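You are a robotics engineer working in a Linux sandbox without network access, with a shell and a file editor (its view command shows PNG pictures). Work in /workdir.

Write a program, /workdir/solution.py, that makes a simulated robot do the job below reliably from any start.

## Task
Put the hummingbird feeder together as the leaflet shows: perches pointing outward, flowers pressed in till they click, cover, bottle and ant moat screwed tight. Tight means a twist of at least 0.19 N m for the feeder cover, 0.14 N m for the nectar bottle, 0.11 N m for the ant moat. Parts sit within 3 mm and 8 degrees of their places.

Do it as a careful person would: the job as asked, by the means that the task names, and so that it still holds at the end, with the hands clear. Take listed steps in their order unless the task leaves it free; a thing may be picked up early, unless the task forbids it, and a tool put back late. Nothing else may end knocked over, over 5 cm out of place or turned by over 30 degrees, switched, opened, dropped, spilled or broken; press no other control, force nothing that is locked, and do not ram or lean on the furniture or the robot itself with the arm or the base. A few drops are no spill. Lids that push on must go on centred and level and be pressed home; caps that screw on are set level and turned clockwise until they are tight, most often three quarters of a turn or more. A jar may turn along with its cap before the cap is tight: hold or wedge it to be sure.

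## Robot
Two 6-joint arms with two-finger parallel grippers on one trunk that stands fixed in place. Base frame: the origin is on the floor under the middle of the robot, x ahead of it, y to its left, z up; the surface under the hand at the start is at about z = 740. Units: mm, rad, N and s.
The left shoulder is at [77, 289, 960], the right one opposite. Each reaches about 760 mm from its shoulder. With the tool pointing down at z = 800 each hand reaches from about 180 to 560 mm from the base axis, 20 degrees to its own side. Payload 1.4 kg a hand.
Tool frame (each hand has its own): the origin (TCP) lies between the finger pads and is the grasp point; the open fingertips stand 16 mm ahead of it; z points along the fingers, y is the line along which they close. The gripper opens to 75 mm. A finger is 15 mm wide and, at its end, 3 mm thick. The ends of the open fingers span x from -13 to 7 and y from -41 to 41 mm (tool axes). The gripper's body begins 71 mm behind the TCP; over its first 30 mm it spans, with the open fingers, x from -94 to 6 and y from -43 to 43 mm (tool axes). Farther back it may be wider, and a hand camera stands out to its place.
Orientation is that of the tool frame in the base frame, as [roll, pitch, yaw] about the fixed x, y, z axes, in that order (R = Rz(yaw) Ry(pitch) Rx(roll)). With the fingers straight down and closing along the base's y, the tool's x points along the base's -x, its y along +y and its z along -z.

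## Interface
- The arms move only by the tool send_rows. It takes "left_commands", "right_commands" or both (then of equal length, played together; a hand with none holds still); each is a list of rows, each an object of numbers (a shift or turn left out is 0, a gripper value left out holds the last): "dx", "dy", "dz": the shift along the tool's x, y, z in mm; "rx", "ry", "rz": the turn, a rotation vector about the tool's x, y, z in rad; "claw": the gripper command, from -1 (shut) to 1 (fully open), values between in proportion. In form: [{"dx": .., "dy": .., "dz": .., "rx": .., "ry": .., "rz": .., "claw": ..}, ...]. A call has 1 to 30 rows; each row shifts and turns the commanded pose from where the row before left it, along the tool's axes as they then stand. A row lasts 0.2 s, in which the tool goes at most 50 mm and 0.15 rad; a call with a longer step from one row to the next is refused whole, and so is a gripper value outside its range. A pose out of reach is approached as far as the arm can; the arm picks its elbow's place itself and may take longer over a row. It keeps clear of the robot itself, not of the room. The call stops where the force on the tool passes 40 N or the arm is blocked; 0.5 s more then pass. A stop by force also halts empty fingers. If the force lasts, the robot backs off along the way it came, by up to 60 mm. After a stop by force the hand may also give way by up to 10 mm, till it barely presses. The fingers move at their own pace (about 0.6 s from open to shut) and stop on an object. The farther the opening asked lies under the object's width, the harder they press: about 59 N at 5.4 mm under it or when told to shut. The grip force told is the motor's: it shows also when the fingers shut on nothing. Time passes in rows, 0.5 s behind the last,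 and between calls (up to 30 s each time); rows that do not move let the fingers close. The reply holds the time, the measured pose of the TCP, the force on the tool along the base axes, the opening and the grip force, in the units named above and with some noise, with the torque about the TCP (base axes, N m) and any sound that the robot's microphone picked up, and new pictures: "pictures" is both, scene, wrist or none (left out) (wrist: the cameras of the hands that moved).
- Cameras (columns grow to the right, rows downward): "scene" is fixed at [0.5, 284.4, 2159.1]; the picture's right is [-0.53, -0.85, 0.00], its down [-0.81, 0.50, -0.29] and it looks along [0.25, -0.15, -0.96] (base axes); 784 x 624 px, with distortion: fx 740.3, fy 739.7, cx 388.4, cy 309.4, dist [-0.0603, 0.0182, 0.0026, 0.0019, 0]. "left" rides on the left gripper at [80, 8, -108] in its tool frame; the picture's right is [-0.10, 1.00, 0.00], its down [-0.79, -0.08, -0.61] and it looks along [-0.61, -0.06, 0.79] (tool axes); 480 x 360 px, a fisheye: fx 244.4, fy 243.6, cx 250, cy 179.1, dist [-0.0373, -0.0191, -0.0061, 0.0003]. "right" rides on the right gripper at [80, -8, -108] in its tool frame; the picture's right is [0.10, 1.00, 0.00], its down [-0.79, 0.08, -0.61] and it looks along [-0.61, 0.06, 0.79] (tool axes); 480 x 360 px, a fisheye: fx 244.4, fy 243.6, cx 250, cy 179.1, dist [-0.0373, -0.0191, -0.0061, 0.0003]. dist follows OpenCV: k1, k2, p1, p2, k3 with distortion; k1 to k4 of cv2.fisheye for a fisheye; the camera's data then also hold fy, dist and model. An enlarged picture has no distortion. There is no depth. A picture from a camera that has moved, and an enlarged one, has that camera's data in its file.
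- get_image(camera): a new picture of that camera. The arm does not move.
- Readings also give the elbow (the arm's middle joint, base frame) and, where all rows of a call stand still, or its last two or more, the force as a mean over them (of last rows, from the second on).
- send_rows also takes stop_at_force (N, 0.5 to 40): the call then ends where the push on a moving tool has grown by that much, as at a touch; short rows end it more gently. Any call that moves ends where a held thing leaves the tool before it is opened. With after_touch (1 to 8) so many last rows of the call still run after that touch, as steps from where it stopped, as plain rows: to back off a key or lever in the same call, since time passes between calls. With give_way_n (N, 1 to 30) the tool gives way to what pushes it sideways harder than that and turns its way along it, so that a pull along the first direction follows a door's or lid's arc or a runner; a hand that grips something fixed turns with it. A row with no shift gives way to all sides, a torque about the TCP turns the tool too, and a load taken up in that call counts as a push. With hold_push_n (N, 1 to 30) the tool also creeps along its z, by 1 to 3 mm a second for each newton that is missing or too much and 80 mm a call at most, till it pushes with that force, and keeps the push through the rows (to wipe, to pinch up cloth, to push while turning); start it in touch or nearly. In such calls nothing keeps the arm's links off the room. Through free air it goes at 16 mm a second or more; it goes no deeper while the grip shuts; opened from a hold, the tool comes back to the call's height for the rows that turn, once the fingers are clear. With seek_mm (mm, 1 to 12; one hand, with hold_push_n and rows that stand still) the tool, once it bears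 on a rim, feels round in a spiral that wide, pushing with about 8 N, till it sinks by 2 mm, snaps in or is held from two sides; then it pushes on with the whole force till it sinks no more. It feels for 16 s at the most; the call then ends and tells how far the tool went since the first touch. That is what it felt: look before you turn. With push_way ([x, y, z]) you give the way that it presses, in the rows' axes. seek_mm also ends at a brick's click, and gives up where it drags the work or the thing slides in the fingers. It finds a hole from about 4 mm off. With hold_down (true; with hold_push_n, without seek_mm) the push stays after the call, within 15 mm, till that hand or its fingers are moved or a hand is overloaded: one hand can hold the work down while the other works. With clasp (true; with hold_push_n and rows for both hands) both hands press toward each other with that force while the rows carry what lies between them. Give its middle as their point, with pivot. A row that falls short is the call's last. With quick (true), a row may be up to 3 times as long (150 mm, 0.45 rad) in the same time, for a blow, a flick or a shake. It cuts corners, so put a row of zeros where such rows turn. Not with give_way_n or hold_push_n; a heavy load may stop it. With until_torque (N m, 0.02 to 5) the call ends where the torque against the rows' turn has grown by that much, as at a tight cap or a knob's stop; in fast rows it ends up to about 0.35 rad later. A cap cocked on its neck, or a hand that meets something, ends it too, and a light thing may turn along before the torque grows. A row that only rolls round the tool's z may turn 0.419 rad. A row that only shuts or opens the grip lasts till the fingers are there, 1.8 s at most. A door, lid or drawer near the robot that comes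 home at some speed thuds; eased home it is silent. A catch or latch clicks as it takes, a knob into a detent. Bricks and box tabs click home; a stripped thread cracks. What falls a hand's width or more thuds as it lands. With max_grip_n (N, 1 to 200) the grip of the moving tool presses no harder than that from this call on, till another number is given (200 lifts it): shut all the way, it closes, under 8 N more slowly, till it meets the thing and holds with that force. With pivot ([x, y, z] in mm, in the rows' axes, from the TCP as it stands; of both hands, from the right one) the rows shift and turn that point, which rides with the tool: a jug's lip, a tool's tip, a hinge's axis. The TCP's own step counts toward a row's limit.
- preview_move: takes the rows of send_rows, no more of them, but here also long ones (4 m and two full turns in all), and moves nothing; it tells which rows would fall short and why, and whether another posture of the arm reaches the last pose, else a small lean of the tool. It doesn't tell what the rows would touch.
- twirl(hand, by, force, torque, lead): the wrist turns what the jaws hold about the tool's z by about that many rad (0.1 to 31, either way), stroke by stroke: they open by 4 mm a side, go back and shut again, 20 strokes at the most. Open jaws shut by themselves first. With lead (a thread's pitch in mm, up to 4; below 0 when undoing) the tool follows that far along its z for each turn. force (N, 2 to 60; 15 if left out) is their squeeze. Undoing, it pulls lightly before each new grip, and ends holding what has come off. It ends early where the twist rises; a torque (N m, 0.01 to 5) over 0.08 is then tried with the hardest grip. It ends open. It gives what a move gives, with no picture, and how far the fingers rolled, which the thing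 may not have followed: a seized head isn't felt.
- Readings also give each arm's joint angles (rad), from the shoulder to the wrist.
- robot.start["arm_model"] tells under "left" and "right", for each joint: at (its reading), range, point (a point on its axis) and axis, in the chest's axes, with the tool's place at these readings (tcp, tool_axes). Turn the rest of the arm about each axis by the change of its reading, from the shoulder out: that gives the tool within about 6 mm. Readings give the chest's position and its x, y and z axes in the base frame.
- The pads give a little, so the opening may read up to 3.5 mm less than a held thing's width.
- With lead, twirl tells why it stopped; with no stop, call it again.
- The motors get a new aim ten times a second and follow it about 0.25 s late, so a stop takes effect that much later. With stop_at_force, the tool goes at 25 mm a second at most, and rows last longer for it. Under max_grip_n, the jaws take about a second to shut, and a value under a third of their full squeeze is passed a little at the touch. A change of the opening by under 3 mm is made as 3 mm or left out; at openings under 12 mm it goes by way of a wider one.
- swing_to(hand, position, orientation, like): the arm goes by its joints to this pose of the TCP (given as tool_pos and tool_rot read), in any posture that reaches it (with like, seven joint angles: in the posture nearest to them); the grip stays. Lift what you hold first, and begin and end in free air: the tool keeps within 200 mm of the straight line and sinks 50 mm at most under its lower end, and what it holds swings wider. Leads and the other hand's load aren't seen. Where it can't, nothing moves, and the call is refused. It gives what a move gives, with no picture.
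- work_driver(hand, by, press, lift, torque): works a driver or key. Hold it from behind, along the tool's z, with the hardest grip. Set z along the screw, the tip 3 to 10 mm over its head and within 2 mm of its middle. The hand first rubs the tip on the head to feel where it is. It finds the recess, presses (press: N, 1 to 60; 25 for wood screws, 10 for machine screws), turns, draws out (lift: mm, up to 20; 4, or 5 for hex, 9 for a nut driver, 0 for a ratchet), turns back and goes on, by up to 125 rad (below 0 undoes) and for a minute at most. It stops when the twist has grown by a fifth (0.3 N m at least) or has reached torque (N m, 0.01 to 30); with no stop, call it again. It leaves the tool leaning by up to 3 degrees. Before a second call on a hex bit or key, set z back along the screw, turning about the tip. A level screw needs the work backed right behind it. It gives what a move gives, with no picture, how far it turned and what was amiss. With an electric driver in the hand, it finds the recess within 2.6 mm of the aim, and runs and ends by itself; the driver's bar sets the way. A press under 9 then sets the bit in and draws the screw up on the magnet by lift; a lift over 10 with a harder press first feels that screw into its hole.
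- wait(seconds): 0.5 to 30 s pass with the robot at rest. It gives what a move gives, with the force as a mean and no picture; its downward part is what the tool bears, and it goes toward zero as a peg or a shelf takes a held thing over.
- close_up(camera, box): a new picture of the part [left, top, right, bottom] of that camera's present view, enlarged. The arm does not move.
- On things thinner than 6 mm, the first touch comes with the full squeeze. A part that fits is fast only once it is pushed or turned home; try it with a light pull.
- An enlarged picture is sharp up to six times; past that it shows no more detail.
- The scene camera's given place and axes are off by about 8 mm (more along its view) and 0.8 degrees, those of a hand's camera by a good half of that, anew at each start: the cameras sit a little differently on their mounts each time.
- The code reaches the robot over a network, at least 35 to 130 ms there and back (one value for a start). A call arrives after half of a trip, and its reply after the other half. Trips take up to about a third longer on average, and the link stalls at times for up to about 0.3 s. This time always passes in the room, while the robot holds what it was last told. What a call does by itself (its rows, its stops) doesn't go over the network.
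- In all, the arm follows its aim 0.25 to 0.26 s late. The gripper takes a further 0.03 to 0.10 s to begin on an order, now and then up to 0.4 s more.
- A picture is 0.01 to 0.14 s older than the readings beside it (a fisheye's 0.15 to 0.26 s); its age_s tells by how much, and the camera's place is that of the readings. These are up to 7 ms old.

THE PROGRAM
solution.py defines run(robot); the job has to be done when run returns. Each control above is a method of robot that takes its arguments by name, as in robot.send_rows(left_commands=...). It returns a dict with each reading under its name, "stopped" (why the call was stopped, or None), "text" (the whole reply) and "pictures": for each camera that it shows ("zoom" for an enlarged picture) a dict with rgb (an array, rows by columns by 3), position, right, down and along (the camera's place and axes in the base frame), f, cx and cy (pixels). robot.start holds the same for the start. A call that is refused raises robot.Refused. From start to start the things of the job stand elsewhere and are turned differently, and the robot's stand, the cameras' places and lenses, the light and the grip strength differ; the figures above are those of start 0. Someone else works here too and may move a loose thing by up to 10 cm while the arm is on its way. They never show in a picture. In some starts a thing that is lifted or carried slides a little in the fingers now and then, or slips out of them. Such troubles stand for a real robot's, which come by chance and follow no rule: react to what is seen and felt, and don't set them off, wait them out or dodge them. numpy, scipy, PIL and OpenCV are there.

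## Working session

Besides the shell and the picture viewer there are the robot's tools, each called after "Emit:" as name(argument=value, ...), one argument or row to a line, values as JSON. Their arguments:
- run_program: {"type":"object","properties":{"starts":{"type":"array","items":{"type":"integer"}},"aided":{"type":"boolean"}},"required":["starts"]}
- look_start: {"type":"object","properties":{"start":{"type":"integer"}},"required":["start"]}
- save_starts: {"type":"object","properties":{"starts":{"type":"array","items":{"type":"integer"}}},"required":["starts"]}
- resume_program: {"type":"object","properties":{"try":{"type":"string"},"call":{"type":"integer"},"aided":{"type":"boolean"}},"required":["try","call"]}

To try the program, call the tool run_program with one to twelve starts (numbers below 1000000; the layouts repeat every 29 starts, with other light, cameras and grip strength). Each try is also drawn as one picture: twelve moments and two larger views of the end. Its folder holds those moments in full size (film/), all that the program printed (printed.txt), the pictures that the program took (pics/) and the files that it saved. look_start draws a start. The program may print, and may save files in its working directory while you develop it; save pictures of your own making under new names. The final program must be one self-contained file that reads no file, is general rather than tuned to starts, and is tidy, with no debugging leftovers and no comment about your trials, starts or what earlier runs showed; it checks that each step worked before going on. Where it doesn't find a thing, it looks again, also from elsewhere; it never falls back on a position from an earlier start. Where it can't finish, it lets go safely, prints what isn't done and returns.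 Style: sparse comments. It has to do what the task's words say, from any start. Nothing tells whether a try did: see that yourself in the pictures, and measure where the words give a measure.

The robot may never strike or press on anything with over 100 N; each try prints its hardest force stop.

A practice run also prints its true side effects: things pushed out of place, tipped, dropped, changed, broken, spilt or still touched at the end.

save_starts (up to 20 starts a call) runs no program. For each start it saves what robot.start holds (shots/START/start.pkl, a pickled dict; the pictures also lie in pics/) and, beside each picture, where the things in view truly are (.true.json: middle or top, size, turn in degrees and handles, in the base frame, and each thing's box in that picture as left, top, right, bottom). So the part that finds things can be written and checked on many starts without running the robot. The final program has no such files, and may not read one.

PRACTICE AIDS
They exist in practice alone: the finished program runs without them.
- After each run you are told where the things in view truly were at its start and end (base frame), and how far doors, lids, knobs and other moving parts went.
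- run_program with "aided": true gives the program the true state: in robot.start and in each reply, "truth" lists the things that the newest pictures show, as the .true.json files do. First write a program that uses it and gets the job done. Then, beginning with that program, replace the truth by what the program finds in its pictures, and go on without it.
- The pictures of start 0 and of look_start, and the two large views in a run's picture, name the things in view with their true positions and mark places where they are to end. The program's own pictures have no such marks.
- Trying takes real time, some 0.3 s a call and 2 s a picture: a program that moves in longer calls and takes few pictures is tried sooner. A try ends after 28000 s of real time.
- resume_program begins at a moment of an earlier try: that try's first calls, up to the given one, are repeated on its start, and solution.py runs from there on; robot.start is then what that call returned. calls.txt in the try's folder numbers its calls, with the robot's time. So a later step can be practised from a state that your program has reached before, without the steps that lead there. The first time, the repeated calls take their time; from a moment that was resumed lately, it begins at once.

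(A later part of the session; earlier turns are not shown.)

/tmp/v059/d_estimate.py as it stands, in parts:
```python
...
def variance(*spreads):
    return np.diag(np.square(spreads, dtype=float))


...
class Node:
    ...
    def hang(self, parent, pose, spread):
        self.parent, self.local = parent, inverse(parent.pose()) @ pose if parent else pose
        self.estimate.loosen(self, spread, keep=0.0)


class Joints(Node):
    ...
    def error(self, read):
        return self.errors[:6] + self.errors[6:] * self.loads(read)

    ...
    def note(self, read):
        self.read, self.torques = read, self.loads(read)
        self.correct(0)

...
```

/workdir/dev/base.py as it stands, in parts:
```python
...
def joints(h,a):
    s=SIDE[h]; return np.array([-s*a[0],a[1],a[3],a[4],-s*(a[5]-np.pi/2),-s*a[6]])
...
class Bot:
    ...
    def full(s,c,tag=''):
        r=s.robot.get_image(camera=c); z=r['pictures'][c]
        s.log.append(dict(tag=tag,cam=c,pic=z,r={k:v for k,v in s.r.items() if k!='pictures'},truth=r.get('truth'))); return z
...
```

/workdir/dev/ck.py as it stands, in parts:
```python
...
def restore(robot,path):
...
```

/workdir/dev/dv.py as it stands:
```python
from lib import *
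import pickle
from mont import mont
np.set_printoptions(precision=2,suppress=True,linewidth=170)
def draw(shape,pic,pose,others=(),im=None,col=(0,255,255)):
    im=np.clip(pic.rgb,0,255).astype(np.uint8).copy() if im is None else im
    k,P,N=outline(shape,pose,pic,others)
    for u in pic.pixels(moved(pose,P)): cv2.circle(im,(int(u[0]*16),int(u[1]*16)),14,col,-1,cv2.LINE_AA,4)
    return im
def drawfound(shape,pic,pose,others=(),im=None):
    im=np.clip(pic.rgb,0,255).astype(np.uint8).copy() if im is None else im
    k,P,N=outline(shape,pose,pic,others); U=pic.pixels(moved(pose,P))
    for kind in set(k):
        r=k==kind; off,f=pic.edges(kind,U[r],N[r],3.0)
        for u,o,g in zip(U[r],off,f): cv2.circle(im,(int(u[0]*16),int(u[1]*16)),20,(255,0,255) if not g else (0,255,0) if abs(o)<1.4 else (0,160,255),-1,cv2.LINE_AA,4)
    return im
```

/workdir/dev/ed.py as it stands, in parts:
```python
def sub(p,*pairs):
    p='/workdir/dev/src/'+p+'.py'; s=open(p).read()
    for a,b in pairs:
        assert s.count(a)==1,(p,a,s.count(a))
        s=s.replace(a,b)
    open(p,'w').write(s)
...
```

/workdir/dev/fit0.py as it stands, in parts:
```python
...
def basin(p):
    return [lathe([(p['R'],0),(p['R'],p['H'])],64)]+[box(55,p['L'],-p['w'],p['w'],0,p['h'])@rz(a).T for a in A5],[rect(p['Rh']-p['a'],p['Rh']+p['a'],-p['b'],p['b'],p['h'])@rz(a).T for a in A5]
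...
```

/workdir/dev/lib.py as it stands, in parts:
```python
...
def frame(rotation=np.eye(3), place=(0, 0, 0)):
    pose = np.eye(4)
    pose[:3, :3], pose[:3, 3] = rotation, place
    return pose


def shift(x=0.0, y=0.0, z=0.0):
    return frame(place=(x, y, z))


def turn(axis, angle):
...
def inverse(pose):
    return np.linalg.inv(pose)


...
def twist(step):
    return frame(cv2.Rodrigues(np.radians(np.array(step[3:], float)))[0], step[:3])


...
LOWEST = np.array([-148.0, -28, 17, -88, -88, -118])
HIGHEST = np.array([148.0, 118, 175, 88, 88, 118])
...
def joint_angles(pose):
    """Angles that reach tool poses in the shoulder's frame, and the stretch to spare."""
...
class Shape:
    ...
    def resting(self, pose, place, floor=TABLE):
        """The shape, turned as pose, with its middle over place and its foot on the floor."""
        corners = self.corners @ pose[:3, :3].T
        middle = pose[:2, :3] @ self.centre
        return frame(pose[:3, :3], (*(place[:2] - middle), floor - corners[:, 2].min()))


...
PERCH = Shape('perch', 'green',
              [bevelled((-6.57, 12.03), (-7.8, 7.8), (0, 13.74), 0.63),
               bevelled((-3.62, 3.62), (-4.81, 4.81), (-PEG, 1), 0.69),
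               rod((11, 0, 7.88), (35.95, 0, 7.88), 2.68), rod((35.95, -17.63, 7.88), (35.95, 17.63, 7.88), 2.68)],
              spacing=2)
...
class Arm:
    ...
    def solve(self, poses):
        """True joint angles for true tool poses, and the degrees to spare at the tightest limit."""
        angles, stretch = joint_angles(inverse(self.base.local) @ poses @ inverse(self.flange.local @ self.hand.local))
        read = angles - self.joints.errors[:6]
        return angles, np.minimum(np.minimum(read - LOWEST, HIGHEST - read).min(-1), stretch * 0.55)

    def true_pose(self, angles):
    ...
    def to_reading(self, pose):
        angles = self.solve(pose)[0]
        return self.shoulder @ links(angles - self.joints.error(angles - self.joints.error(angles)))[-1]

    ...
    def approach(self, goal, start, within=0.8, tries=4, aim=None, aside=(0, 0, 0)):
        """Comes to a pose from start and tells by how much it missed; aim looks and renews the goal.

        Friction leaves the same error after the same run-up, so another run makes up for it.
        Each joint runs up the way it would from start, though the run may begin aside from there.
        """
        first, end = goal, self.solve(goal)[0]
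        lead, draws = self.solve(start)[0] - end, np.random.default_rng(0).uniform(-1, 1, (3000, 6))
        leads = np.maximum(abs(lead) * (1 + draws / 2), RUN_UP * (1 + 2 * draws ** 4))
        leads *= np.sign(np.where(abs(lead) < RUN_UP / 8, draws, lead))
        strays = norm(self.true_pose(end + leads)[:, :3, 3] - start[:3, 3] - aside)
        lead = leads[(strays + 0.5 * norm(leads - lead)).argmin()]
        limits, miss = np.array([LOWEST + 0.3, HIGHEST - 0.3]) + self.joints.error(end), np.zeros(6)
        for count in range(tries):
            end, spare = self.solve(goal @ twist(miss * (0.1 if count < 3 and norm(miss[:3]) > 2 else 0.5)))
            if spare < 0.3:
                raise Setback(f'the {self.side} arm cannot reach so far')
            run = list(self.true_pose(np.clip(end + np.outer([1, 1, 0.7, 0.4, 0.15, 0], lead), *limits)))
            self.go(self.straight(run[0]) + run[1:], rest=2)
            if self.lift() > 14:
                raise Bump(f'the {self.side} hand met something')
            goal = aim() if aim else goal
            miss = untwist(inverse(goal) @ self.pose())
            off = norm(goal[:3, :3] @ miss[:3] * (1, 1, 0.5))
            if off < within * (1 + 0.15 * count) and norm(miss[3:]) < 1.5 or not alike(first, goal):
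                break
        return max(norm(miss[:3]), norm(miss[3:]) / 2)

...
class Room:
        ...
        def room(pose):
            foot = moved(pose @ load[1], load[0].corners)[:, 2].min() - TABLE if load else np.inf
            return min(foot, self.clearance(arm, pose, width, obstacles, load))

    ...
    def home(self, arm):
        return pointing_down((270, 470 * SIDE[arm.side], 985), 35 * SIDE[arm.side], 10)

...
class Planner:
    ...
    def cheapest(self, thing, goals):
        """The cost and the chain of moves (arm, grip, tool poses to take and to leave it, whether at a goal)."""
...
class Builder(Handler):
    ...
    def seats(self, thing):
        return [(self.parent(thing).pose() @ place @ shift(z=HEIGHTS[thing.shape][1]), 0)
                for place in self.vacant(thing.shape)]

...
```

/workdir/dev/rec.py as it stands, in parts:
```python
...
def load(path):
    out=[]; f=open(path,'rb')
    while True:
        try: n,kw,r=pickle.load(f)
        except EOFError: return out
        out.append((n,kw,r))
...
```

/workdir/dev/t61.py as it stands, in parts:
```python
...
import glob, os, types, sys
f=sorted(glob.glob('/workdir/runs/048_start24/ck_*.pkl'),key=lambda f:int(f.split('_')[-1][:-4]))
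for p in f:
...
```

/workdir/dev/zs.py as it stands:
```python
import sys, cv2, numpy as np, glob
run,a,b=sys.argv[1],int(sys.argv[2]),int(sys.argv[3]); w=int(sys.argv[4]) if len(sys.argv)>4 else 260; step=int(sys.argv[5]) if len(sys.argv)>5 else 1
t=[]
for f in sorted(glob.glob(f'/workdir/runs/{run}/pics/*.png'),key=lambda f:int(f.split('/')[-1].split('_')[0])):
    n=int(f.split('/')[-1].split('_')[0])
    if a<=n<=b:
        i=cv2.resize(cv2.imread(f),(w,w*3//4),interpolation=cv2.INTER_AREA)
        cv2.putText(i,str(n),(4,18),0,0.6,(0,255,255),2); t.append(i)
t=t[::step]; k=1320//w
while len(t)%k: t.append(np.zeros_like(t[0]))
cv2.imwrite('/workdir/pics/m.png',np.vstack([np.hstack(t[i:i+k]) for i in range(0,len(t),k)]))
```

```bash
cd /workdir/dev; ./lg 060_start433 190 | grep -v "   look\|      over\|discover\|around" | tail -60; ./lg 060_start433 | grep site
```

```text
 look 727 right bottle None [ 0.61 8.46 -2.51] [409.9 33.5 766.7] 89.6
 aimed 729 [-0.3 0.03 -1.02 0.19 -0.06 0.16]
 gripped 730 bottle 54.4 55.4 0.0 [-4.8, -6.2, 1.3]
 look 732 right bottle True [ 0.42 0. 0.49 -7.69] [410.3 32.9 786.2] 89.3
 plan 732 bottle [('right', 'main', 20, 70, ([ 429., -188., 876.]))]
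 look 735 right bottle False [ 0.38 -22.12] [ 429.5 -187.4 896.4] 1.2
 look 737 left basin True [ 1.54 0. 0.87 40.42] [ 434.4 -191.5 753.3] 0.0
 look 738 left bottle True [2.39 0. 0.68 9.36] [ 429.5 -187.3 896.1] 1.3
 look 740 left basin True [ 1.81 0. 0.73 36.38] [ 434.3 -191.5 753.3] 0.0
 look 741 left bottle True [ 3.16 0. 0.78 27.72] [ 429.5 -187.2 896.1] 1.4
 look 742 right bottle False [ 0.4 -19.98] [ 429.5 -187.2 896.1] 1.4
 look 743 right basin True [ 8.07 0. 0.95 46.34] [ 434.5 -191.7 753.3] 0.0
 look 744 left basin True [ 8.53 0. 0.69 29.69] [ 434.6 -191.7 753.3] 0.0
 look 745 left bottle True [ 2.93 0. 0.77 26.32] [ 429.5 -187. 894.8] 1.3
 over 745 [-2.67 0.6 14.25 -0.85 1.01 4.78]
 look 747 right basin True [ 7.52 0. 0.97 28.25] [ 434.5 -191.7 753.3] 0.0
 look 748 left basin True [3.28 0. 0.59 7.37] [ 434.6 -191.7 753.3] 0.0
 look 749 left bottle True [ 2.3 0. 0.81 33.13] [ 430.1 -189.4 879.6] 0.9
 over 749 [ 0.72 1.36 -0.93 0.87 -0.19 3.93]
 look 751 right basin True [ 3.99 0. 0.94 30.56] [ 434.5 -191.7 753.3] 0.1
 look 752 left basin True [2.01 0. 0.6 8.63] [ 434.6 -191.7 753.3] 0.1
 look 753 left bottle True [ 2.35 0. 0.81 32.71] [ 430.6 -188. 881.3] 0.7
 over 753 [ 0.61 2.56 0.75 0.67 -0.23 4.53]
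 look 755 right basin True [ 4.83 0. 0.97 29.73] [ 434.5 -191.7 753.3] 0.0
 look 756 left basin True [ 1.41 0. 0.62 14.25] [ 434.6 -191.7 753.3] 0.0
 look 757 left bottle True [ 2.38 0. 0.8 31.24] [ 430.4 -189.7 881.6] 0.3
 over 757 [ 0.42 -0.1 1.04 -0.03 0.3 4.15]
 look 759 right basin True [ 3.8 0. 0.94 27.54] [ 434.5 -191.7 753.3] 0.1
 look 760 left basin True [ 2.76 0. 0.61 12.23] [ 434.5 -191.7 753.3] 0.1
 look 761 left bottle True [ 1.78 0. 0.77 27.39] [ 429.6 -189.3 879.9] 0.1
 over 761 [ 0.13 0.05 -0.6 0.08 -0.1 4.09]
 down 762 23.6 26.6 [0.1, -0.3, 2.3] 
 down 763 21.6 24.9 [-1.1, 0.9, 5.0] 
 look 771 right basin True [23.48 0. 0.99 46.51] [ 434.6 -191.8 753.3] 0.1
 look 774 right basin True [11.96 0. 0.99 46.72] [ 434.8 -191.8 753.3] 0.1
 look 775 right bottle True [0.97 0. 0.55 0.16] [ 430.2 -189.6 868.1] 0.2
Setback: the right arm was stopped: out of reach
SETBACK 777 the right arm was stopped: out of reach
 look 780 right basin True [18.74 0. 1. 47.66] [ 434.8 -191.9 753.4] 0.1
Setback: the right arm was stopped: out of reach
SETBACK 782 the right arm was stopped: out of reach
 look 785 right basin True [15.37 0. 0.99 47.8 ] [ 434.9 -191.9 753.4] 0.1
Setback: the right arm was stopped: out of reach
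SETBACK 786 the right arm was stopped: out of reach
 look 789 right basin True [14.94 0. 1. 48.75] [ 435. -192. 753.4] 0.1
Setback: the right arm was stopped: out of reach
SETBACK 790 the right arm was stopped: out of reach
 look 793 right basin True [20.7 0. 1. 48. ] [ 435. -192. 753.4] 0.1
Setback: the right arm was stopped: out of reach
SETBACK 794 the right arm was stopped: out of reach
 look 797 right basin True [12.48 0. 0.99 46.95] [ 435. -191.9 753.4] 0.1
Setback: the right arm was stopped: out of reach
SETBACK 798 the right arm was stopped: out of reach
 look 801 right basin True [13.12 0. 1. 47.74] [ 435. -192. 753.4] 0.0
Setback: the right arm was stopped: out of reach
SETBACK 803 the right arm was stopped: out of reach
 look 806 right basin True [17.49 0. 0.99 47.8 ] [ 435. -192.1 753.4] 0.1
Setback: the right arm was stopped: out of reach
SETBACK 807 the right arm was stopped: out of reach
Not finished: the right arm was stopped: out of reach. Not fitted: bottle, moat.
site [ 426.17 -172.49] [624.95 102.06]
site [ 425.9 -172.48] [624.55 101.17]
```

```bash
cd /workdir/dev; ./lg 060_start430 200 | grep "SETB\|plan\|present\|stock\|site\|CHECK" | head -60; cat t45.py | head -20
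```

```text
CHECKPOINT 49 None
site [338.9 -46.37] [524.43 -11.3 ]
 plan 49 perch [('right', 'main', 6, 7, ([ 461., -328., 768.]))]
 plan 58 perch [('right', 'main', 8, 7, ([ 461., -328., 769.]))]
 plan 65 flower [('right', 'main', 1, 0, ([ 485., -227., 770.]))]
 plan 77 flower [('right', 'main', 0, 1, ([ 485., -231., 769.]))]
 plan 85 basin [('right', 'main', 10, 10, ([ 330., -127., 762.]))]
 plan 95 basin [('right', 'main', 9, 10, ([ 330., -127., 762.]))]
 plan 103 cover [('right', 'main', 0, 0, ([338., -45., 796.]))]
 plan 113 cover [('right', 'main', 0, 0, ([338., -45., 795.]))]
CHECKPOINT 163 None
 present 0 [7.5]
 plan 163 perch [('left', 'main', 17, 10, ([399., -21., 775.]))]
 plan 173 perch [('left', 'main', 17, 10, ([399., -22., 775.]))]
CHECKPOINT 193 None
 present 0 [10.7]
 plan 193 perch [('right', 'main', 39, 10, ([ 393., -110., 775.]))]
 plan 205 perch [('right', 'main', 38, 11, ([ 393., -110., 775.]))]
CHECKPOINT 235 None
 present 0 [28. 33. 32.9 35.9 33.5 33.7 34. 34.4 35.2]
 plan 235 perch [('left', 'rod', 22, 22, ([437., 496., 767.])), ('left', 'ends', 37, 47, ([423., 487., 771.])), ('left', 'main', 17, 10, ([ 302., -119., 775.]))]
 replan 240 False 2.6409884166564517 0.19999999999999996
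 plan 240 perch [('left', 'rod', 18, 18, ([438., 497., 766.])), ('left', 'ends', 35, 47, ([422., 487., 771.])), ('left', 'main', 17, 10, ([ 302., -119., 775.]))]
 plan 249 perch [('left', 'rod', 18, 18, ([436., 498., 766.])), ('left', 'ends', 47, 38, ([432., 500., 775.])), ('left', 'main', 37, 10, ([320., 26., 775.]))]
 plan 257 perch [('left', 'ends', 45, 38, ([298., 197., 775.])), ('left', 'main', 17, 10, ([ 302., -119., 775.]))]
 plan 265 perch [('left', 'ends', 45, 38, ([297., 196., 774.])), ('left', 'main', 17, 10, ([ 302., -119., 775.]))]
 plan 273 perch [('left', 'main', 18, 10, ([ 302., -119., 775.]))]
 plan 282 perch [('left', 'main', 17, 10, ([ 302., -120., 774.]))]
CHECKPOINT 300 None
 present 0 [17.1 20.1 19.9 20.5 20.5 21.3 21.1 21.5 23.8]
 plan 300 perch [('left', 'main', 33, 33, ([540., 18., 766.])), ('right', 'main', 27, 0, ([321., 20., 773.]))]
 plan 310 perch [('left', 'main', 33, 32, ([539., 18., 765.])), ('right', 'main', 27, 0, ([321., 20., 773.]))]
 plan 318 perch [('right', 'main', 27, 0, ([321., 20., 773.]))]
 plan 327 perch [('right', 'main', 27, 1, ([321., 19., 773.]))]
CHECKPOINT 345 None
 present 35 [ inf 14.5]
 plan 358 perch [('left', 'main', 38, 10, ([275., 0., 775.]))]
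 plan 369 perch [('left', 'main', 37, 10, ([275., -1., 776.]))]
CHECKPOINT 389 None
 present 0 [7.]
 plan 389 flower [('left', 'main', 1, 0, ([323., -12., 795.]))]
 plan 401 flower [('left', 'main', 0, 0, ([322., -12., 795.]))]
CHECKPOINT 422 None
 present 0 [6.9]
 plan 422 flower [('right', 'main', 0, 0, ([315., -95., 795.]))]
 plan 436 flower [('right', 'main', 0, 2, ([318., -98., 794.]))]
CHECKPOINT 454 None
 present 0 [6.8]
 plan 454 flower [('left', 'main', 1, 0, ([290., -52., 795.]))]
 plan 471 flower [('left', 'main', 0, 2, ([289., -52., 794.]))]
CHECKPOINT 489 None
 present 0 [9.3]
 plan 489 flower [('left', 'main', 43, 10, ([370., -31., 796.]))]
 plan 505 flower [('left', 'main', 45, 11, ([373., -29., 795.]))]
CHECKPOINT 542 None
 present 0 [7.5]
 plan 542 flower [('left', 'main', 1, 0, ([369., -81., 795.]))]
 plan 555 flower [('left', 'main', 0, 0, ([369., -80., 794.]))]
CHECKPOINT 575 None
 plan 575 bottle [('right', 'main', 50, 40, ([334., -56., 857.]))]
import sys
from rec import *
L=load(folder(sys.argv[1])+'/rec.pkl'); last=None
for i,(n,kw,r) in enumerate(L):
    for t in r.get('truth') or []:
        if sys.argv[2] in t.get('name',''):
            cur=(*t['centre'],t['yaw'])
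            if last is None or np.abs(np.subtract(cur,last)[:3 if 'cover' in t['name'] else 4]).max()>1.5: print(i,r.get('time_s'),cur); last=cur
```

```bash
cd /workdir/dev; python - <<'E'
import json,glob,numpy as np
out=[]
for f in sorted(glob.glob('../runs/059_start430/pics/*.json'),key=lambda f:int(f.split('/')[-1].split('_')[0])):
    n=int(f.split('/')[-1].split('_')[0])
    if 225<=n<=365:
        d=json.load(open(f)); p=np.array(d['position']); out.append(f"{n}:{p[0]:.0f},{p[1]:.0f}")
print(' '.join(out))
from rec import *
L=load('../runs/060_start433/rec.pkl')
for i in list(range(768,783))+[786,790]:
    n,kw,r=L[i]
    if n=='send_rows':
        ex=[l for l in r['text'].split('\n') if not l.startswith(('time_s','left_','right_','chest','left joints','right joints','truth'))]
        print(i,len(kw.get('right_commands',[])),r['right_tool_pos'],np.degrees(r['right_joint angles']).round(1),' | '.join(ex)[:300])
E
sed -n 95,159p src/a_geometry.py; python zs.py 059_start430 290 340
```

```text
229:416,-23 233:299,-120 243:334,30 245:297,-121 255:266,-93 256:266,-93 259:334,205 261:338,208 266:344,214 268:354,-44 269:354,-44 271:355,-44 273:355,-44 275:356,-43 277:356,-42 285:358,-36 286:358,-36 290:307,-262 293:324,-273 299:339,-279 302:414,-213 303:414,-213 305:420,-210 308:419,-215 315:421,-223 316:421,-223 320:507,355 321:507,355 322:507,355 324:516,328 329:521,325 333:395,398 338:402,387 341:531,363 343:540,352 350:543,344 352:542,144 358:540,167 362:526,10 364:523,24
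768 6 [396.9, -164.2, 889.6] [ 42.6   7.1   0.  143.6 -17.7 150.2  47.8] 
769 30 [299.6, -111.9, 927.4] [ 46.5  13.8   0.  101.6  66.5  92.  -62.1] 
770 9 [430.7, -197.7, 973.4] [  21.7   18.3    0.    85.    74.2   90.5 -112.2] 
772 6 [430.0, -198.6, 941.6] [  21.4   19.5    0.    90.5   68.7   90.  -113.5] 
773 8 [433.2, -195.3, 923.4] [  21.1   20.2    0.    93.6   64.2   88.8 -113.5] 
776 8 [431.7, -197.8, 907.2] [  21.4   20.9    0.    96.5   61.1   90.  -113.5] 
777 8 [436.2, -198.1, 913.5] [  21.    20.8    0.    95.3   61.6   89.9 -113.6] right hand out of reach, approached as far as the arm can: row 1 (row 1: joint 6 at its end (1 is at the shoulder); short by 5.0 mm and 0.017 rad)
778 6 [435.5, -198.4, 952.5] [  21.    19.8    0.    87.6   70.7   89.8 -113.6] 
779 6 [432.4, -194.5, 969.8] [  21.8   19.3    0.    84.4   74.4   89.9 -113.6] 
781 6 [431.8, -195.6, 945.5] [  21.6   19.4    0.    89.8   69.    89.9 -113.6] 
782 8 [431.8, -195.6, 945.4] [  21.6   19.4    0.    89.8   69.    89.9 -113.6] right hand out of reach, approached as far as the arm can: row 1 (row 1: joint 6 at its end (1 is at the shoulder); short by 11.0 mm and 0.052 rad)
786 6 [432.8, -195.8, 948.7] [  21.6   19.9    0.    88.3   70.4   89.9 -113.6] right hand out of reach, approached as far as the arm can: row 3 (row 3: joint 6 at its end (1 is at the shoulder); short by 9.0 mm and 0.017 rad)
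790 6 [433.1, -196.6, 964.4] [  21.4   19.9    0.    84.7   74.1   90.  -113.6] right hand out of reach, approached as far as the arm can: row 2 (row 2: joint 6 at its end (1 is at the shoulder); short by 14.0 mm and 0.017 rad)
    rotation = pose[:3, :3]
    lever = np.radians(np.cross(pose[:3, 3], rotation.T).T)
    return np.block([[rotation, lever], [np.zeros((3, 3)), rotation]])


def tilt(pose):
    return np.degrees(np.arccos(np.clip(pose[..., 2, 2], -1, 1)))


def levelled(pose):
    """The pose with its z axis set upright by the least turn."""
    axis = unit(np.cross(pose[:3, 2], (0, 0, 1.0)))
    return frame(twist(np.r_[0, 0, 0, axis * tilt(pose)])[:3, :3] @ pose[:3, :3], pose[:3, 3])


def pointing_down(place, yaw=0.0, lean=0.0, roll=0.0):
    """Tool pose with the fingers down, leaning by lean towards the heading yaw."""
    return shift(*place) @ turn(Z, yaw) @ turn(Y, 180 - lean) @ turn(Z, roll)


# -------------------------------------------------------------- kinematics

JOINTS = ((Z, (0, 0, 0)), (Y, (20, 0, 0)), (Y, (0, 0, 264)),
          (Y, (-60, 0, 245)), (X, (0, 0, 74)), (Z, (0, 0, 35.3)))
FLANGE = shift(44, 0, 131)
LOWEST = np.array([-148.0, -28, 17, -88, -88, -118])
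HIGHEST = np.array([148.0, 118, 175, 88, 88, 118])
MASSES = ((1, 1.2, (0, 0, 132)), (2, 1.0, (-50, 0, 125)), (3, 0.45, (0, 0, 60)),
          (4, 0.4, (0, 0, 20)), (5, 0.75, (5, 0, 40)))


def links(angles):
    """Frames of the six joints and the tool, in the shoulder's frame."""
    pose, frames = np.eye(4), []
    for (axis, offset), angle in zip(JOINTS, np.moveaxis(angles, -1, 0)):
        pose = pose @ shift(*offset) @ turn(axis, angle)
        frames.append(pose)
    return frames + [pose @ FLANGE]


def joint_angles(pose):
    """Angles that reach tool poses in the shoulder's frame, and the stretch to spare."""
    wrist = pose[..., :3, 3] - 44 * pose[..., :3, 0] - 166.3 * pose[..., :3, 2]
    swing = np.degrees(np.arctan2(wrist[..., 1], wrist[..., 0]))
    hand = turn(Z, -swing) @ pose
    pitch = np.arctan2(hand[..., 0, 2], hand[..., 2, 2]) % (2 * np.pi)
    out = norm(wrist[..., :2]) - 20 - 74 * np.sin(pitch)
    up = wrist[..., 2] - 74 * np.cos(pitch)
    upper, fore = 264.0, np.hypot(60, 245)
    bend = np.arccos(np.clip((out ** 2 + up ** 2 - upper ** 2 - fore ** 2) / (2 * upper * fore), -1, 1))
    lift = np.arctan2(out, up) - np.arctan2(fore * np.sin(bend), upper + fore * np.cos(bend))
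    elbow = bend + np.arctan2(60, 245)
    rest = np.degrees([lift, elbow, pitch - lift - elbow, -np.arcsin(np.clip(hand[..., 1, 2], -1, 1)),
                       np.arctan2(hand[..., 1, 0], hand[..., 1, 1])])
    return np.stack([swing, *rest], -1), upper + fore - np.hypot(out, up)


def weight_torques(angles):
    frames, torques = links(angles), np.zeros(6)
    for link, mass, middle in MASSES:
        place = moved(frames[link], middle)
        for j in range(link + 1):
            axis, lever = frames[j][:3, JOINTS[j][0]], place - frames[j][:3, 3]
            torques[j] += (axis[1] * lever[0] - axis[0] * lever[1]) * mass * 0.00981
    return torques
```

View /workdir/pics/m.png

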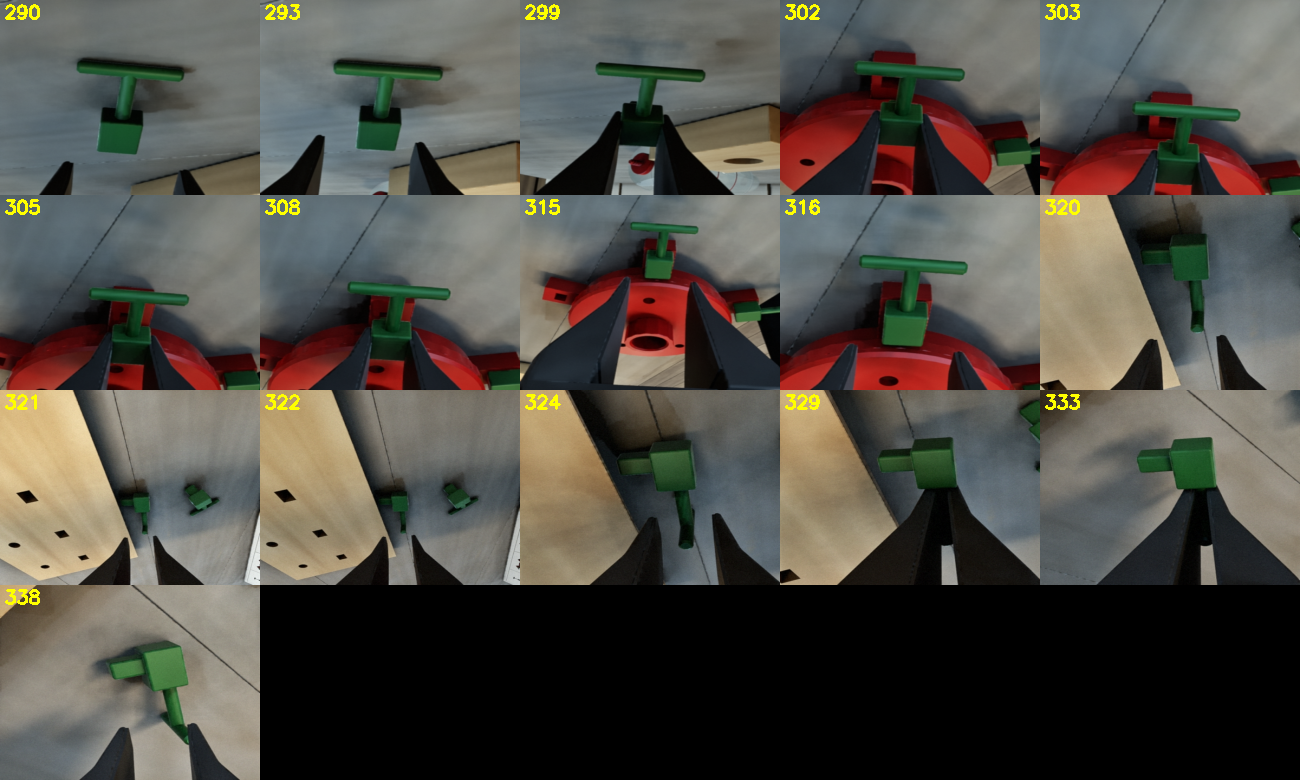

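```bash
cd /workdir/dev; cat > t62.py <<'E'
from exp import *
import glob,re
for run in ('060_start433','060_start430','057_start1014'):
    L=load(f'../runs/{run}/rec.pkl'); am=L[0][2]['arm_model']
    for side in ('left','right'):
        js=am[side]['joints'] if 'joints' in am[side] else am[side]
        print(run,side,[np.degrees(j['range']).round(1).tolist() for j in js] if isinstance(js,list) else js)
L=load('../runs/060_start433/rec.pkl')
def mine(r,side):
    return joint_angles(inverse(shift(60,300*SIDE[side],960))@frame(Rotation.from_euler('xyz',r[side+'_tool_rot']).as_matrix(),r[side+'_tool_pos']))[0]
for i in (769,770,772,773,776,777,778,781,782):
    n,kw,r=L[i]; prev=next(L[k][2] for k in range(i-1,0,-1) if L[k][0]=='send_rows' and 'right_commands' in L[k][1])
    p=frame(Rotation.from_euler('xyz',prev['right_tool_rot']).as_matrix(),prev['right_tool_pos']); c=[]
    for row in kw['right_commands']:
        p=p@twist([row['dx'],row['dy'],row['dz'],*np.degrees([row['rx'],row['ry'],row['rz']])]); c.append(joint_angles(inverse(shift(60,-300,960))@p)[0][5])
    print(i,'mine',mine(r,'right').round(1),'read',np.degrees(r['right_joint angles']).round(1),'cmd j6',np.round(c[-8:],1))
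E
python t62.py
```

```text
060_start433 left {'at': [-0.79308, 0.06493, 0.0, 1.84377, 1.22679, 1.57621, -0.78208], 'range': [[-2.58309, 3.01942], [-1.53589, 2.05949], [0.0, 0.0], [0.03491, 3.05433], [-1.53589, 1.53589], [0.03491, 3.10669], [-2.05949, 2.05949]], 'point': [[60.0, 300.0, -40.9], [74.1, 314.2, 0.0], [74.1, 314.2, 0.0], [86.1, 326.4, 263.4], [262.2, 505.3, 238.8], [290.2, 533.8, 165.1], [262.5, 505.9, 129.6]], 'axis': [[0.0, 0.0, -1.0], [-0.7125, 0.7017, 0.0], [0.0, 0.0, 0.0], [-0.7125, 0.7017, 0.0], [-0.7125, 0.7017, 0.0], [0.7016, 0.7125, 0.0062], [-0.0005, -0.0082, 1.0]], 'slides': [False, False, False, False, False, False, False], 'tcp': [218.6, 506.5, -1.5], 'tool_axes': [[-0.9999, -0.0111, -0.0006], [-0.0111, 0.9999, 0.0082], [0.0005, 0.0082, -1.0]]}
060_start433 right {'at': [-0.37874, 0.10263, 0.0, 1.80711, 1.24023, 1.57795, -0.36687], 'range': [[-2.58309, 3.01942], [-1.53589, 2.05949], [0.0, 0.0], [0.03491, 3.05433], [-1.53589, 1.53589], [0.03491, 3.10669], [-2.05949, 2.05949]], 'point': [[60.0, -300.0, -40.9], [78.6, -307.4, 0.0], [78.6, -307.4, 0.0], [103.7, -317.4, 262.6], [336.9, -410.2, 237.7], [373.1, -424.6, 163.4], [336.0, -410.1, 128.4]], 'axis': [[0.0, 0.0, 1.0], [0.3698, 0.9291, 0.0], [0.0, 0.0, 0.0], [0.3698, 0.9291, 0.0], [0.3698, 0.9291, 0.0], [-0.9291, 0.3698, 0.0083], [-0.0104, -0.0035, -0.9999]], 'slides': [False, False, False, False, False, False, False], 'tcp': [290.6, -410.0, -2.1], 'tool_axes': [[-0.9999, 0.0119, 0.0104], [0.0118, 0.9999, -0.0037], [-0.0104, -0.0035, -0.9999]]}
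060_start430 left {'at': [-0.57439, 0.07819, 0.0, 1.60675, 1.45281, 1.57952, -0.56584], 'range': [[-2.58309, 3.01942], [-1.53589, 2.05949], [0.0, 0.0], [0.03491, 3.05433], [-1.53589, 1.53589], [0.03491, 3.10669], [-2.05949, 2.05949]], 'point': [[60.0, 300.0, -40.9], [76.8, 310.8, 0.0], [76.8, 310.8, 0.0], [94.1, 322.0, 263.2], [304.2, 458.0, 294.9], [337.6, 479.6, 221.1], [304.4, 458.5, 185.6]], 'axis': [[0.0, 0.0, -1.0], [-0.5433, 0.8395, 0.0], [0.0, 0.0, 0.0], [-0.5433, 0.8395, 0.0], [-0.5433, 0.8395, 0.0], [0.8395, 0.5433, 0.0039], [0.0015, -0.0094, 1.0]], 'slides': [False, False, False, False, False, False, False], 'tcp': [260.2, 459.4, 54.7], 'tool_axes': [[-1.0, -0.0087, 0.0014], [-0.0086, 0.9999, 0.0095], [-0.0015, 0.0094, -1.0]]}
060_start430 right {'at': [0.32009, 0.2892, 0.0, 1.57359, 1.27269, 1.56242, 0.31206], 'range': [[-2.58309, 3.01942], [-1.53589, 2.05949], [0.0, 0.0], [0.03491, 3.05433], [-1.53589, 1.53589], [0.03491, 3.10669], [-2.05949, 2.05949]], 'point': [[60.0, -300.0, -40.9], [79.0, -293.7, 0.0], [79.0, -293.7, 0.0], [150.4, -270.0, 253.0], [389.5, -190.7, 240.0], [427.5, -178.2, 166.2], [390.1, -190.3, 130.7]], 'axis': [[0.0, 0.0, 1.0], [-0.3146, 0.9492, 0.0], [0.0, 0.0, 0.0], [-0.3146, 0.9492, 0.0], [-0.3146, 0.9492, 0.0], [-0.9492, -0.3146, -0.0061], [0.0031, 0.0099, -0.9999]], 'slides': [False, False, False, False, False, False, False], 'tcp': [346.5, -189.3, -0.5], 'tool_axes': [[-1.0, -0.008, -0.0032], [-0.008, 0.9999, 0.0098], [0.0031, 0.0099, -0.9999]]}
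057_start1014 left {'at': [0.56235, 0.31137, 0.0, 1.54811, 1.27287, 1.56347, 0.5524], 'range': [[-2.58309, 3.01942], [-1.53589, 2.05949], [0.0, 0.0], [0.03491, 3.05433], [-1.53589, 1.53589], [0.03491, 3.10669], [-2.05949, 2.05949]], 'point': [[60.0, 300.0, -40.9], [76.9, 289.3, 0.0], [76.9, 289.3, 0.0], [145.3, 246.2, 251.3], [358.5, 111.8, 239.1], [392.5, 90.4, 165.4], [359.2, 111.1, 129.8]], 'axis': [[0.0, 0.0, -1.0], [0.5332, 0.846, 0.0], [0.0, 0.0, 0.0], [0.5332, 0.846, 0.0], [0.5332, 0.846, 0.0], [0.8459, -0.5332, 0.0092], [-0.0039, 0.0111, 0.9999]], 'slides': [False, False, False, False, False, False, False], 'tcp': [315.7, 110.1, -1.4], 'tool_axes': [[-0.9999, 0.0101, -0.004], [0.0101, 0.9999, -0.0111], [0.0039, -0.0111, -0.9999]]}
057_start1014 right {'at': [0.31625, 0.28257, 0.0, 1.58633, 1.26554, 1.56382, 0.30683], 'range': [[-2.58309, 3.01942], [-1.53589, 2.05949], [0.0, 0.0], [0.03491, 3.05433], [-1.53589, 1.53589], [0.03491, 3.10669], [-2.05949, 2.05949]], 'point': [[60.0, -300.0, -40.9], [79.0, -293.8, 0.0], [79.0, -293.8, 0.0], [149.0, -270.9, 253.5], [388.3, -192.5, 238.9], [426.3, -180.1, 165.2], [389.0, -192.1, 129.6]], 'axis': [[0.0, 0.0, 1.0], [-0.311, 0.9504, 0.0], [0.0, 0.0, 0.0], [-0.311, 0.9504, 0.0], [-0.311, 0.9504, 0.0], [-0.9504, -0.311, -0.0072], [0.0046, 0.0089, -1.0]], 'slides': [False, False, False, False, False, False, False], 'tcp': [345.6, -191.3, -1.6], 'tool_axes': [[-0.9999, -0.0094, -0.0047], [-0.0095, 0.9999, 0.0089], [0.0046, 0.0089, -1.0]]}
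769 mine [ 46.5  13.7 101.7  66.5   1.9 -62.2] read [ 46.5  13.8   0.  101.6  66.5  92.  -62.1] cmd j6 [-34.8 -38.5 -42.3 -44.8 -46.  -49.3 -55.7 -65.4]
770 mine [  21.7   18.4   85.    74.2    0.5 -112.1] read [  21.7   18.3    0.    85.    74.2   90.5 -112.2] cmd j6 [ -81.8  -91.6 -101.4 -108.  -111.3 -111.3 -111.3 -111.3]
772 mine [  21.4   19.5   90.5   68.8    0.  -113.5] read [  21.4   19.5    0.    90.5   68.7   90.  -113.5] cmd j6 [-112.6 -113.6 -114.1 -114.1 -114.1 -114.1]
773 mine [  21.1   20.2   93.6   64.1   -1.2 -113.5] read [  21.1   20.2    0.    93.6   64.2   88.8 -113.5] cmd j6 [-116.1 -116.1 -115.5 -114.9 -114.4 -114.1 -114.1 -114.1]
776 mine [  21.4   20.9   96.5   61.1   -0.  -113.6] read [  21.4   20.9    0.    96.5   61.1   90.  -113.5] cmd j6 [-116.2 -116.2 -115.6 -115.  -114.5 -114.2 -114.2 -114.2]
777 mine [  21.    20.8   95.3   61.6   -0.2 -113.6] read [  21.    20.8    0.    95.3   61.6   89.9 -113.6] cmd j6 [-116.1 -116.1 -115.5 -114.9 -114.4 -114.1 -114.1 -114.1]
778 mine [  21.    19.8   87.6   70.7   -0.1 -113.5] read [  21.    19.8    0.    87.6   70.7   89.8 -113.6] cmd j6 [-113.6 -113.6 -113.6 -113.6 -113.6 -113.6]
781 mine [  21.6   19.5   89.7   69.1   -0.2 -113.6] read [  21.6   19.4    0.    89.8   69.    89.9 -113.6] cmd j6 [-113.8 -114.1 -114.2 -114.2 -114.2 -114.2]
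782 mine [  21.6   19.5   89.7   69.    -0.2 -113.6] read [  21.6   19.4    0.    89.8   69.    89.9 -113.6] cmd j6 [-116.2 -116.2 -115.6 -115.  -114.5 -114.2 -114.2 -114.2]
```

```bash
cd /workdir/dev; sed -n 1,75p src/d_estimate.py; cat > t63.py <<'E'
from exp import *
import glob,re,os
runs=sorted(d for d in glob.glob('../runs/0[456]*') if os.path.exists(d+'/rec.pkl') and int(d[8:11])>=46)
for d in runs:
    L=load(d+'/rec.pkl'); ev=[]; ext={s:[np.full(6,999.),np.full(6,-999.)] for s in SIDE}
    for i,(n,kw,r) in enumerate(L):
        if n!='send_rows': continue
        for s in SIDE:
            if s+'_commands' in kw:
                a=joint_angles(inverse(shift(60,300*SIDE[s],960))@frame(Rotation.from_euler('xyz',r[s+'_tool_rot']).as_matrix(),r[s+'_tool_pos']))[0]
                for l in r['text'].split('\n'):
                    if 'short by' in l: ev.append((i,s,a,re.findall(r'\(row \d+: (.*?short by [\d.]+ mm and [\d.]+ rad)',l)))
    if ev:
        cks=sorted(glob.glob(d+'/ck_*.pkl'),key=lambda f:int(f.split('_')[-1][:-4]))
        job=ck.restore(None,cks[-1])
        for i,s,a,m in ev[:2]:
            arm=job.room.arms[s=='right']
            print(d[8:],i,s,a.round(1),'err',arm.joints.errors[:6].round(1),m[0].replace(' (1 is at the shoulder)','') if m else '')
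E
python t63.py
```

```text
# -------------------------------------------------------------- estimation

def variance(*spreads):
    return np.diag(np.square(spreads, dtype=float))


class Estimate:
    """One Kalman filter over the errors of both arms and the poses of all things."""

    def __init__(self):
        self.nodes, self.cov = [], np.zeros((0, 0))

    def enrol(self, node, spread):
        self.nodes.append(node)
        self.cov = np.pad(self.cov, (0, len(spread)))
        node.slot = slice(len(self.cov) - len(spread), len(self.cov))
        self.loosen(node, spread)

    def loosen(self, node, spread, keep=1.0):
        self.cov[node.slot] *= keep
        self.cov[:, node.slot] *= keep
        self.cov[node.slot, node.slot] += spread

    def expect(self, base, node):
        """Pose of a node in a base's frame, how it depends on the state, and its covariance."""
        pose = node.pose()
        slope = adjoint(inverse(pose)) @ (node.slope() - base.slope())
        return inverse(base.pose()) @ pose, slope, slope @ self.cov @ slope.T

    def update(self, slope, info, evidence):
        reach = self.cov @ slope.T
        gain = reach @ np.linalg.inv(np.eye(6) + info @ slope @ reach)
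        self.cov -= gain @ info @ reach.T
        self.cov = (self.cov + self.cov.T) / 2
        step = gain @ evidence
        for node in self.nodes:
            node.correct(step[node.slot])

    def ground(self, thing, height, spread):
        """Tells that a thing's lowest point lies at about this height."""
        foot = thing.corners()[thing.corners()[:, 2].argmin()]
        info = np.diag([0, 0, spread ** -2, 0, 0, 0])
        self.update(adjoint(shift(*-foot)) @ thing.slope(), info, info[2] * (height - foot[2]))

    def weigh(self, camera, thing, match, bearing=False):
        """What a match says beyond the expected pose, and its surprise; bearing trusts little but the direction."""
        expected, slope, spread = self.expect(camera, thing)
        depth = 0.03 if bearing else (0.003 if thing.shape.radius > 50 else 0.01) * (1 if camera.arm else 4)
        vague = np.array([depth * inverse(match.pose)[:3, 3], 1.5 * bearing * thing.pose()[2, :3]])
        floor = variance(0.1, 0.1, 0.1, *[1.0 if bearing else 0.15] * 3)
        floor[:3, :3] += vague.T @ vague
        soften = np.linalg.inv(np.eye(6) + match.info @ floor)
        info = soften @ match.info
        evidence = soften @ (match.info @ untwist(inverse(expected) @ match.pose) - match.pull)
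        surprise = evidence @ np.linalg.solve(info + info @ spread @ info + 1e-4 * np.eye(6), evidence)
        return (slope, info, evidence), surprise


class Node:
    """A frame that hangs on a parent, or on the room."""

    def __init__(self, estimate, parent, local, spread):
        self.estimate, self.parent, self.local = estimate, parent, local
        estimate.enrol(self, spread)

    def pose(self):
        return self.parent.pose() @ self.local if self.parent else self.local

    def slope(self):
        slope = self.parent.slope() if self.parent else np.zeros((6, len(self.estimate.cov)))
        slope[:, self.slot] += adjoint(self.pose()) @ self.freedom()
        return slope

    def freedom(self):
        return np.eye(6)
046_start12 723 right [ 13.6  21.9 112.6  39.8 -65.5  96. ] err [-0.6 -0.1 -0.7  2.9 -0.  -1.1] the arm can't take that pose from this posture; short by 0.0 mm and 0.052 rad
046_start13 768 left [-66.4  41.7  66.8  73.1 -49.7  87.6] err [-0.7 -0.  -0.6 -2.8  0.2  2.3] the arm would meet the other arm; short by 4.0 mm and 0.0 rad
046_start13 769 left [-66.3  41.7  66.8  73.1 -49.7  87.6] err [-0.7 -0.  -0.6 -2.8  0.2  2.3] the arm would meet the other arm; short by 15.0 mm and 0.0 rad
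046_start7 154 left [-44.1  52.6  71.4  55.2   6.5 -85.6] err [-0.6  0.3 -0.3 -0.  -3.1  0.9] the arm can't take that pose from this posture; short by 0.0 mm and 0.052 rad
047_start21 677 right [-36.   -5.2 132.2  69.3 -69.2 -26.2] err [ 0.8  0.7 -0.5 -4.2  1.  -1.2] the arm would meet the robot's body; short by 2.0 mm and 0.07 rad
047_start21 679 right [-36.1  -5.1 132.3  69.4 -69.7 -26.5] err [ 0.8  0.7 -0.5 -4.2  1.  -1.2] the arm would meet the robot's body; short by 10.0 mm and 0.0 rad
047_start29 822 left [-49.9  11.9 112.4  60.5   6.   78. ] err [ 1.   0.1 -0.1  3.1  1.2 -2. ] the arm would meet the other arm; short by 8.0 mm and 0.07 rad
047_start7 246 left [-64.4  47.4  80.4  52.2   3.8  94.9] err [-0.5  0.2 -0.3  0.1 -3.1  0.8] the arm would meet the other arm; short by 6.0 mm and 0.017 rad
047_start7 247 left [-64.5  47.4  80.4  52.3   3.8  94.7] err [-0.5  0.2 -0.3  0.1 -3.1  0.8] the arm would meet the other arm; short by 15.0 mm and 0.0 rad
048_start27 808 right [  19.6   25.3   91.3   60.9   -0.8 -113.6] err [-0.  -0.1 -0.2  1.6  0.4 -7.3] joint 6 at its end; short by 5.0 mm and 0.035 rad
048_start4 711 right [ 50.2  17.3 102.6  58.8  50.2 -90.3] err [ 0.1 -0.9 -0.2  0.8  0.6  0.7] the arm would meet the other arm; short by 7.0 mm and 0.035 rad
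049_start126 546 right [ 66.   27.7 104.2  54.9  49.7 -81.7] err [-0.4 -0.4 -0.2  0.6 -0.8  2.8] the arm would meet the other arm; short by 6.0 mm and 0.035 rad
057_start1017 310 left [  4.4 -14.4 135.4  60.3  48.8   9.6] err [-1.2 -0.8 -0.2 -2.2 -2.1 -2.2] the arm would meet the robot's body; short by 5.0 mm and 0.017 rad
057_start1074 808 right [  16.3    8.3  113.3   56.4    0.5 -117. ] err [-0.2  0.4  0.4  1.9 -0.6 -1.7] joint 6 at its end; short by 6.0 mm and 0.035 rad
057_start1088 634 left [-65.2  31.2  66.6  70.4 -21.6 -51.8] err [-0.4  0.8  0.5  0.3 -1.4 -1.1] the arm would meet the other arm; short by 6.0 mm and 0.07 rad
060_start433 777 right [  21.    20.8   95.3   61.6   -0.2 -113.6] err [ 0.2 -0.1 -0.5  1.6  0.5 -6.6] joint 6 at its end; short by 5.0 mm and 0.017 rad
060_start433 782 right [  21.6   19.5   89.7   69.    -0.2 -113.6] err [ 0.2 -0.1 -0.5  1.6  0.5 -6.6] joint 6 at its end; short by 11.0 mm and 0.052 rad
```

```bash
cd /workdir/dev; python - <<'E'
from ed import *
sub('e_arm',
('''        read = angles - self.joints.errors[:6]
        return angles, np.minimum(np.minimum(read - LOWEST, HIGHEST - read).min(-1), stretch * 0.55)
''','''        low, high = limits(self.joints.errors[:6])
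        return angles, np.minimum(np.minimum(angles - low, high - angles).min(-1), stretch * 0.55)
'''),
('''        limits, miss = np.array([LOWEST + 0.3, HIGHEST - 0.3]) + self.joints.error(end), np.zeros(6)
''','''        bounds, miss = limits(self.joints.error(end)) + [[0.3], [-0.3]], np.zeros(6)
'''),
('lead), *limits)))','lead), *bounds)))'))
sub('a_geometry',
('''def weight_torques(''','''def limits(errors):
    """Least and greatest true joint angles: both they and their readings have to stay in range."""
    return np.array([LOWEST + np.maximum(errors, 0), HIGHEST + np.minimum(errors, 0)])


def weight_torques('''))
E
grep -n "limits\|LOWEST\|HIGHEST" src/*.py; python build.py stub; sed -n 76,134p src/d_estimate.py
cat > t64.py <<'E'
from exp import *
import glob, os, types, sys
job=ck.restore(None,'/workdir/runs/060_start430/ck_345.pkl'); room=job.room; job.robot=room.robot=types.SimpleNamespace(n=0)
perch=next(t for t in room.things if t.shape is PERCH and not t.fitted)
room.basin.local=room.basin.local@turn(Z,-110)
for arm in room.arms:
    arm.reading=arm.to_reading(room.home(arm)); arm.joints.note(joint_angles(inverse(arm.shoulder)@arm.reading)[0])
r=np.random.default_rng(0)
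for dz in (0,-1,-2,-3,-5):
  out=[]
  for k in range(12):
    p=shift(z=dz)@PERCH.resting(turn(Z,55+r.normal(0,3))@turn(Y,-16+r.normal(0,2))@turn(X,73+r.normal(0,2)),np.array([424,489,0.]))
    perch.hang(None,p,variance(1,1,1,2,2,2))
    c,m=job.planner.cheapest(perch,job.seats(perch)); out.append(f"{c:.0f}{m[0][1].kind[:3] if m else ''}")
  print(dz,*out)
E
OMP_NUM_THREADS=1 python t64.py
```

```text
src/a_geometry.py:120:LOWEST = np.array([-148.0, -28, 17, -88, -88, -118])
src/a_geometry.py:121:HIGHEST = np.array([148.0, 118, 175, 88, 88, 118])
src/a_geometry.py:152:def limits(errors):
src/a_geometry.py:154:    return np.array([LOWEST + np.maximum(errors, 0), HIGHEST + np.minimum(errors, 0)])
src/e_arm.py:44:        low, high = limits(self.joints.errors[:6])
src/e_arm.py:97:        bounds, miss = limits(self.joints.error(end)) + [[0.3], [-0.3]], np.zeros(6)

    def correct(self, step):
        self.local = self.local @ twist(step)

    def hang(self, parent, pose, spread):
        self.parent, self.local = parent, inverse(parent.pose()) @ pose if parent else pose
        self.estimate.loosen(self, spread, keep=0.0)


class Joints(Node):
    """The arm's chain: each joint has an offset and sags under gravity, but the first trails by its play instead."""

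    def __init__(self, estimate, parent):
        super().__init__(estimate, parent, np.eye(4),
                         variance(1, 1, 1, 2.5, 2.5, 2.5, 0.05, 0.03, 0.15, 0.2, 0.25, 0.1))
        self.errors = np.array([0, 0, 0, 0, 0, 0, 0.15, 0.04, 0.08, 0.45, 0.14, 0.0])
        self.read, self.trail = np.zeros(6), 0.0

    def loads(self, read):
        return np.r_[self.trail, weight_torques(read)[1:]]

    def error(self, read):
        return self.errors[:6] + self.errors[6:] * self.loads(read)

    def swing(self, angles):
        for step in np.diff(angles):
            self.trail = np.clip(self.trail - step / 0.35, -1, 1)

    def note(self, read):
        self.read, self.torques = read, self.loads(read)
        self.correct(0)

    def correct(self, step):
        self.errors += step
        self.frames = links(self.read + self.errors[:6] + self.errors[6:] * self.torques)
        self.local = self.frames[-1]

    def freedom(self):
        back = inverse(self.local)
        axes = np.array([adjoint(back @ link)[:, 3 + axis] for link, (axis, _) in zip(self.frames, JOINTS)]).T
        return np.c_[axes, axes * self.torques]


class Camera(Node):
    def __init__(self, estimate, name, data, parent, local, spread):
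        super().__init__(estimate, parent, local, spread)
        self.name, self.lens, self.balance, self.arm = name, Lens(data), white_balance(data['rgb']), None


class Thing(Node):
    def __init__(self, estimate, shape):
        super().__init__(estimate, None, np.eye(4), np.eye(6))
        self.shape, self.known, self.fitted, self.failures = shape, False, False, 0

    def middle(self):
        return moved(self.pose(), self.shape.centre)

    def corners(self):
        return moved(self.pose(), self.shape.corners)
0 28rod 28rod 28rod 28rod 28rod 28rod 28rod 28rod 28rod 28rod 28rod 28rod
-1 28rod 29rod 29rod 29rod 29rod 28rod 29rod 28rod 29rod 29rod 29rod 29rod
-2 29rod 29rod 30rod 29rod 29rod 29rod 29rod 29rod 29rod 29rod 29rod 29rod
-3 29rod 29rod 29rod 29rod 29rod 29rod 29rod 29rod 29rod 29rod 29rod 29rod
-5 29rod 29rod 29rod 29rod 29rod 29rod 29rod 29rod 29rod 29rod 29rod 29rod
```

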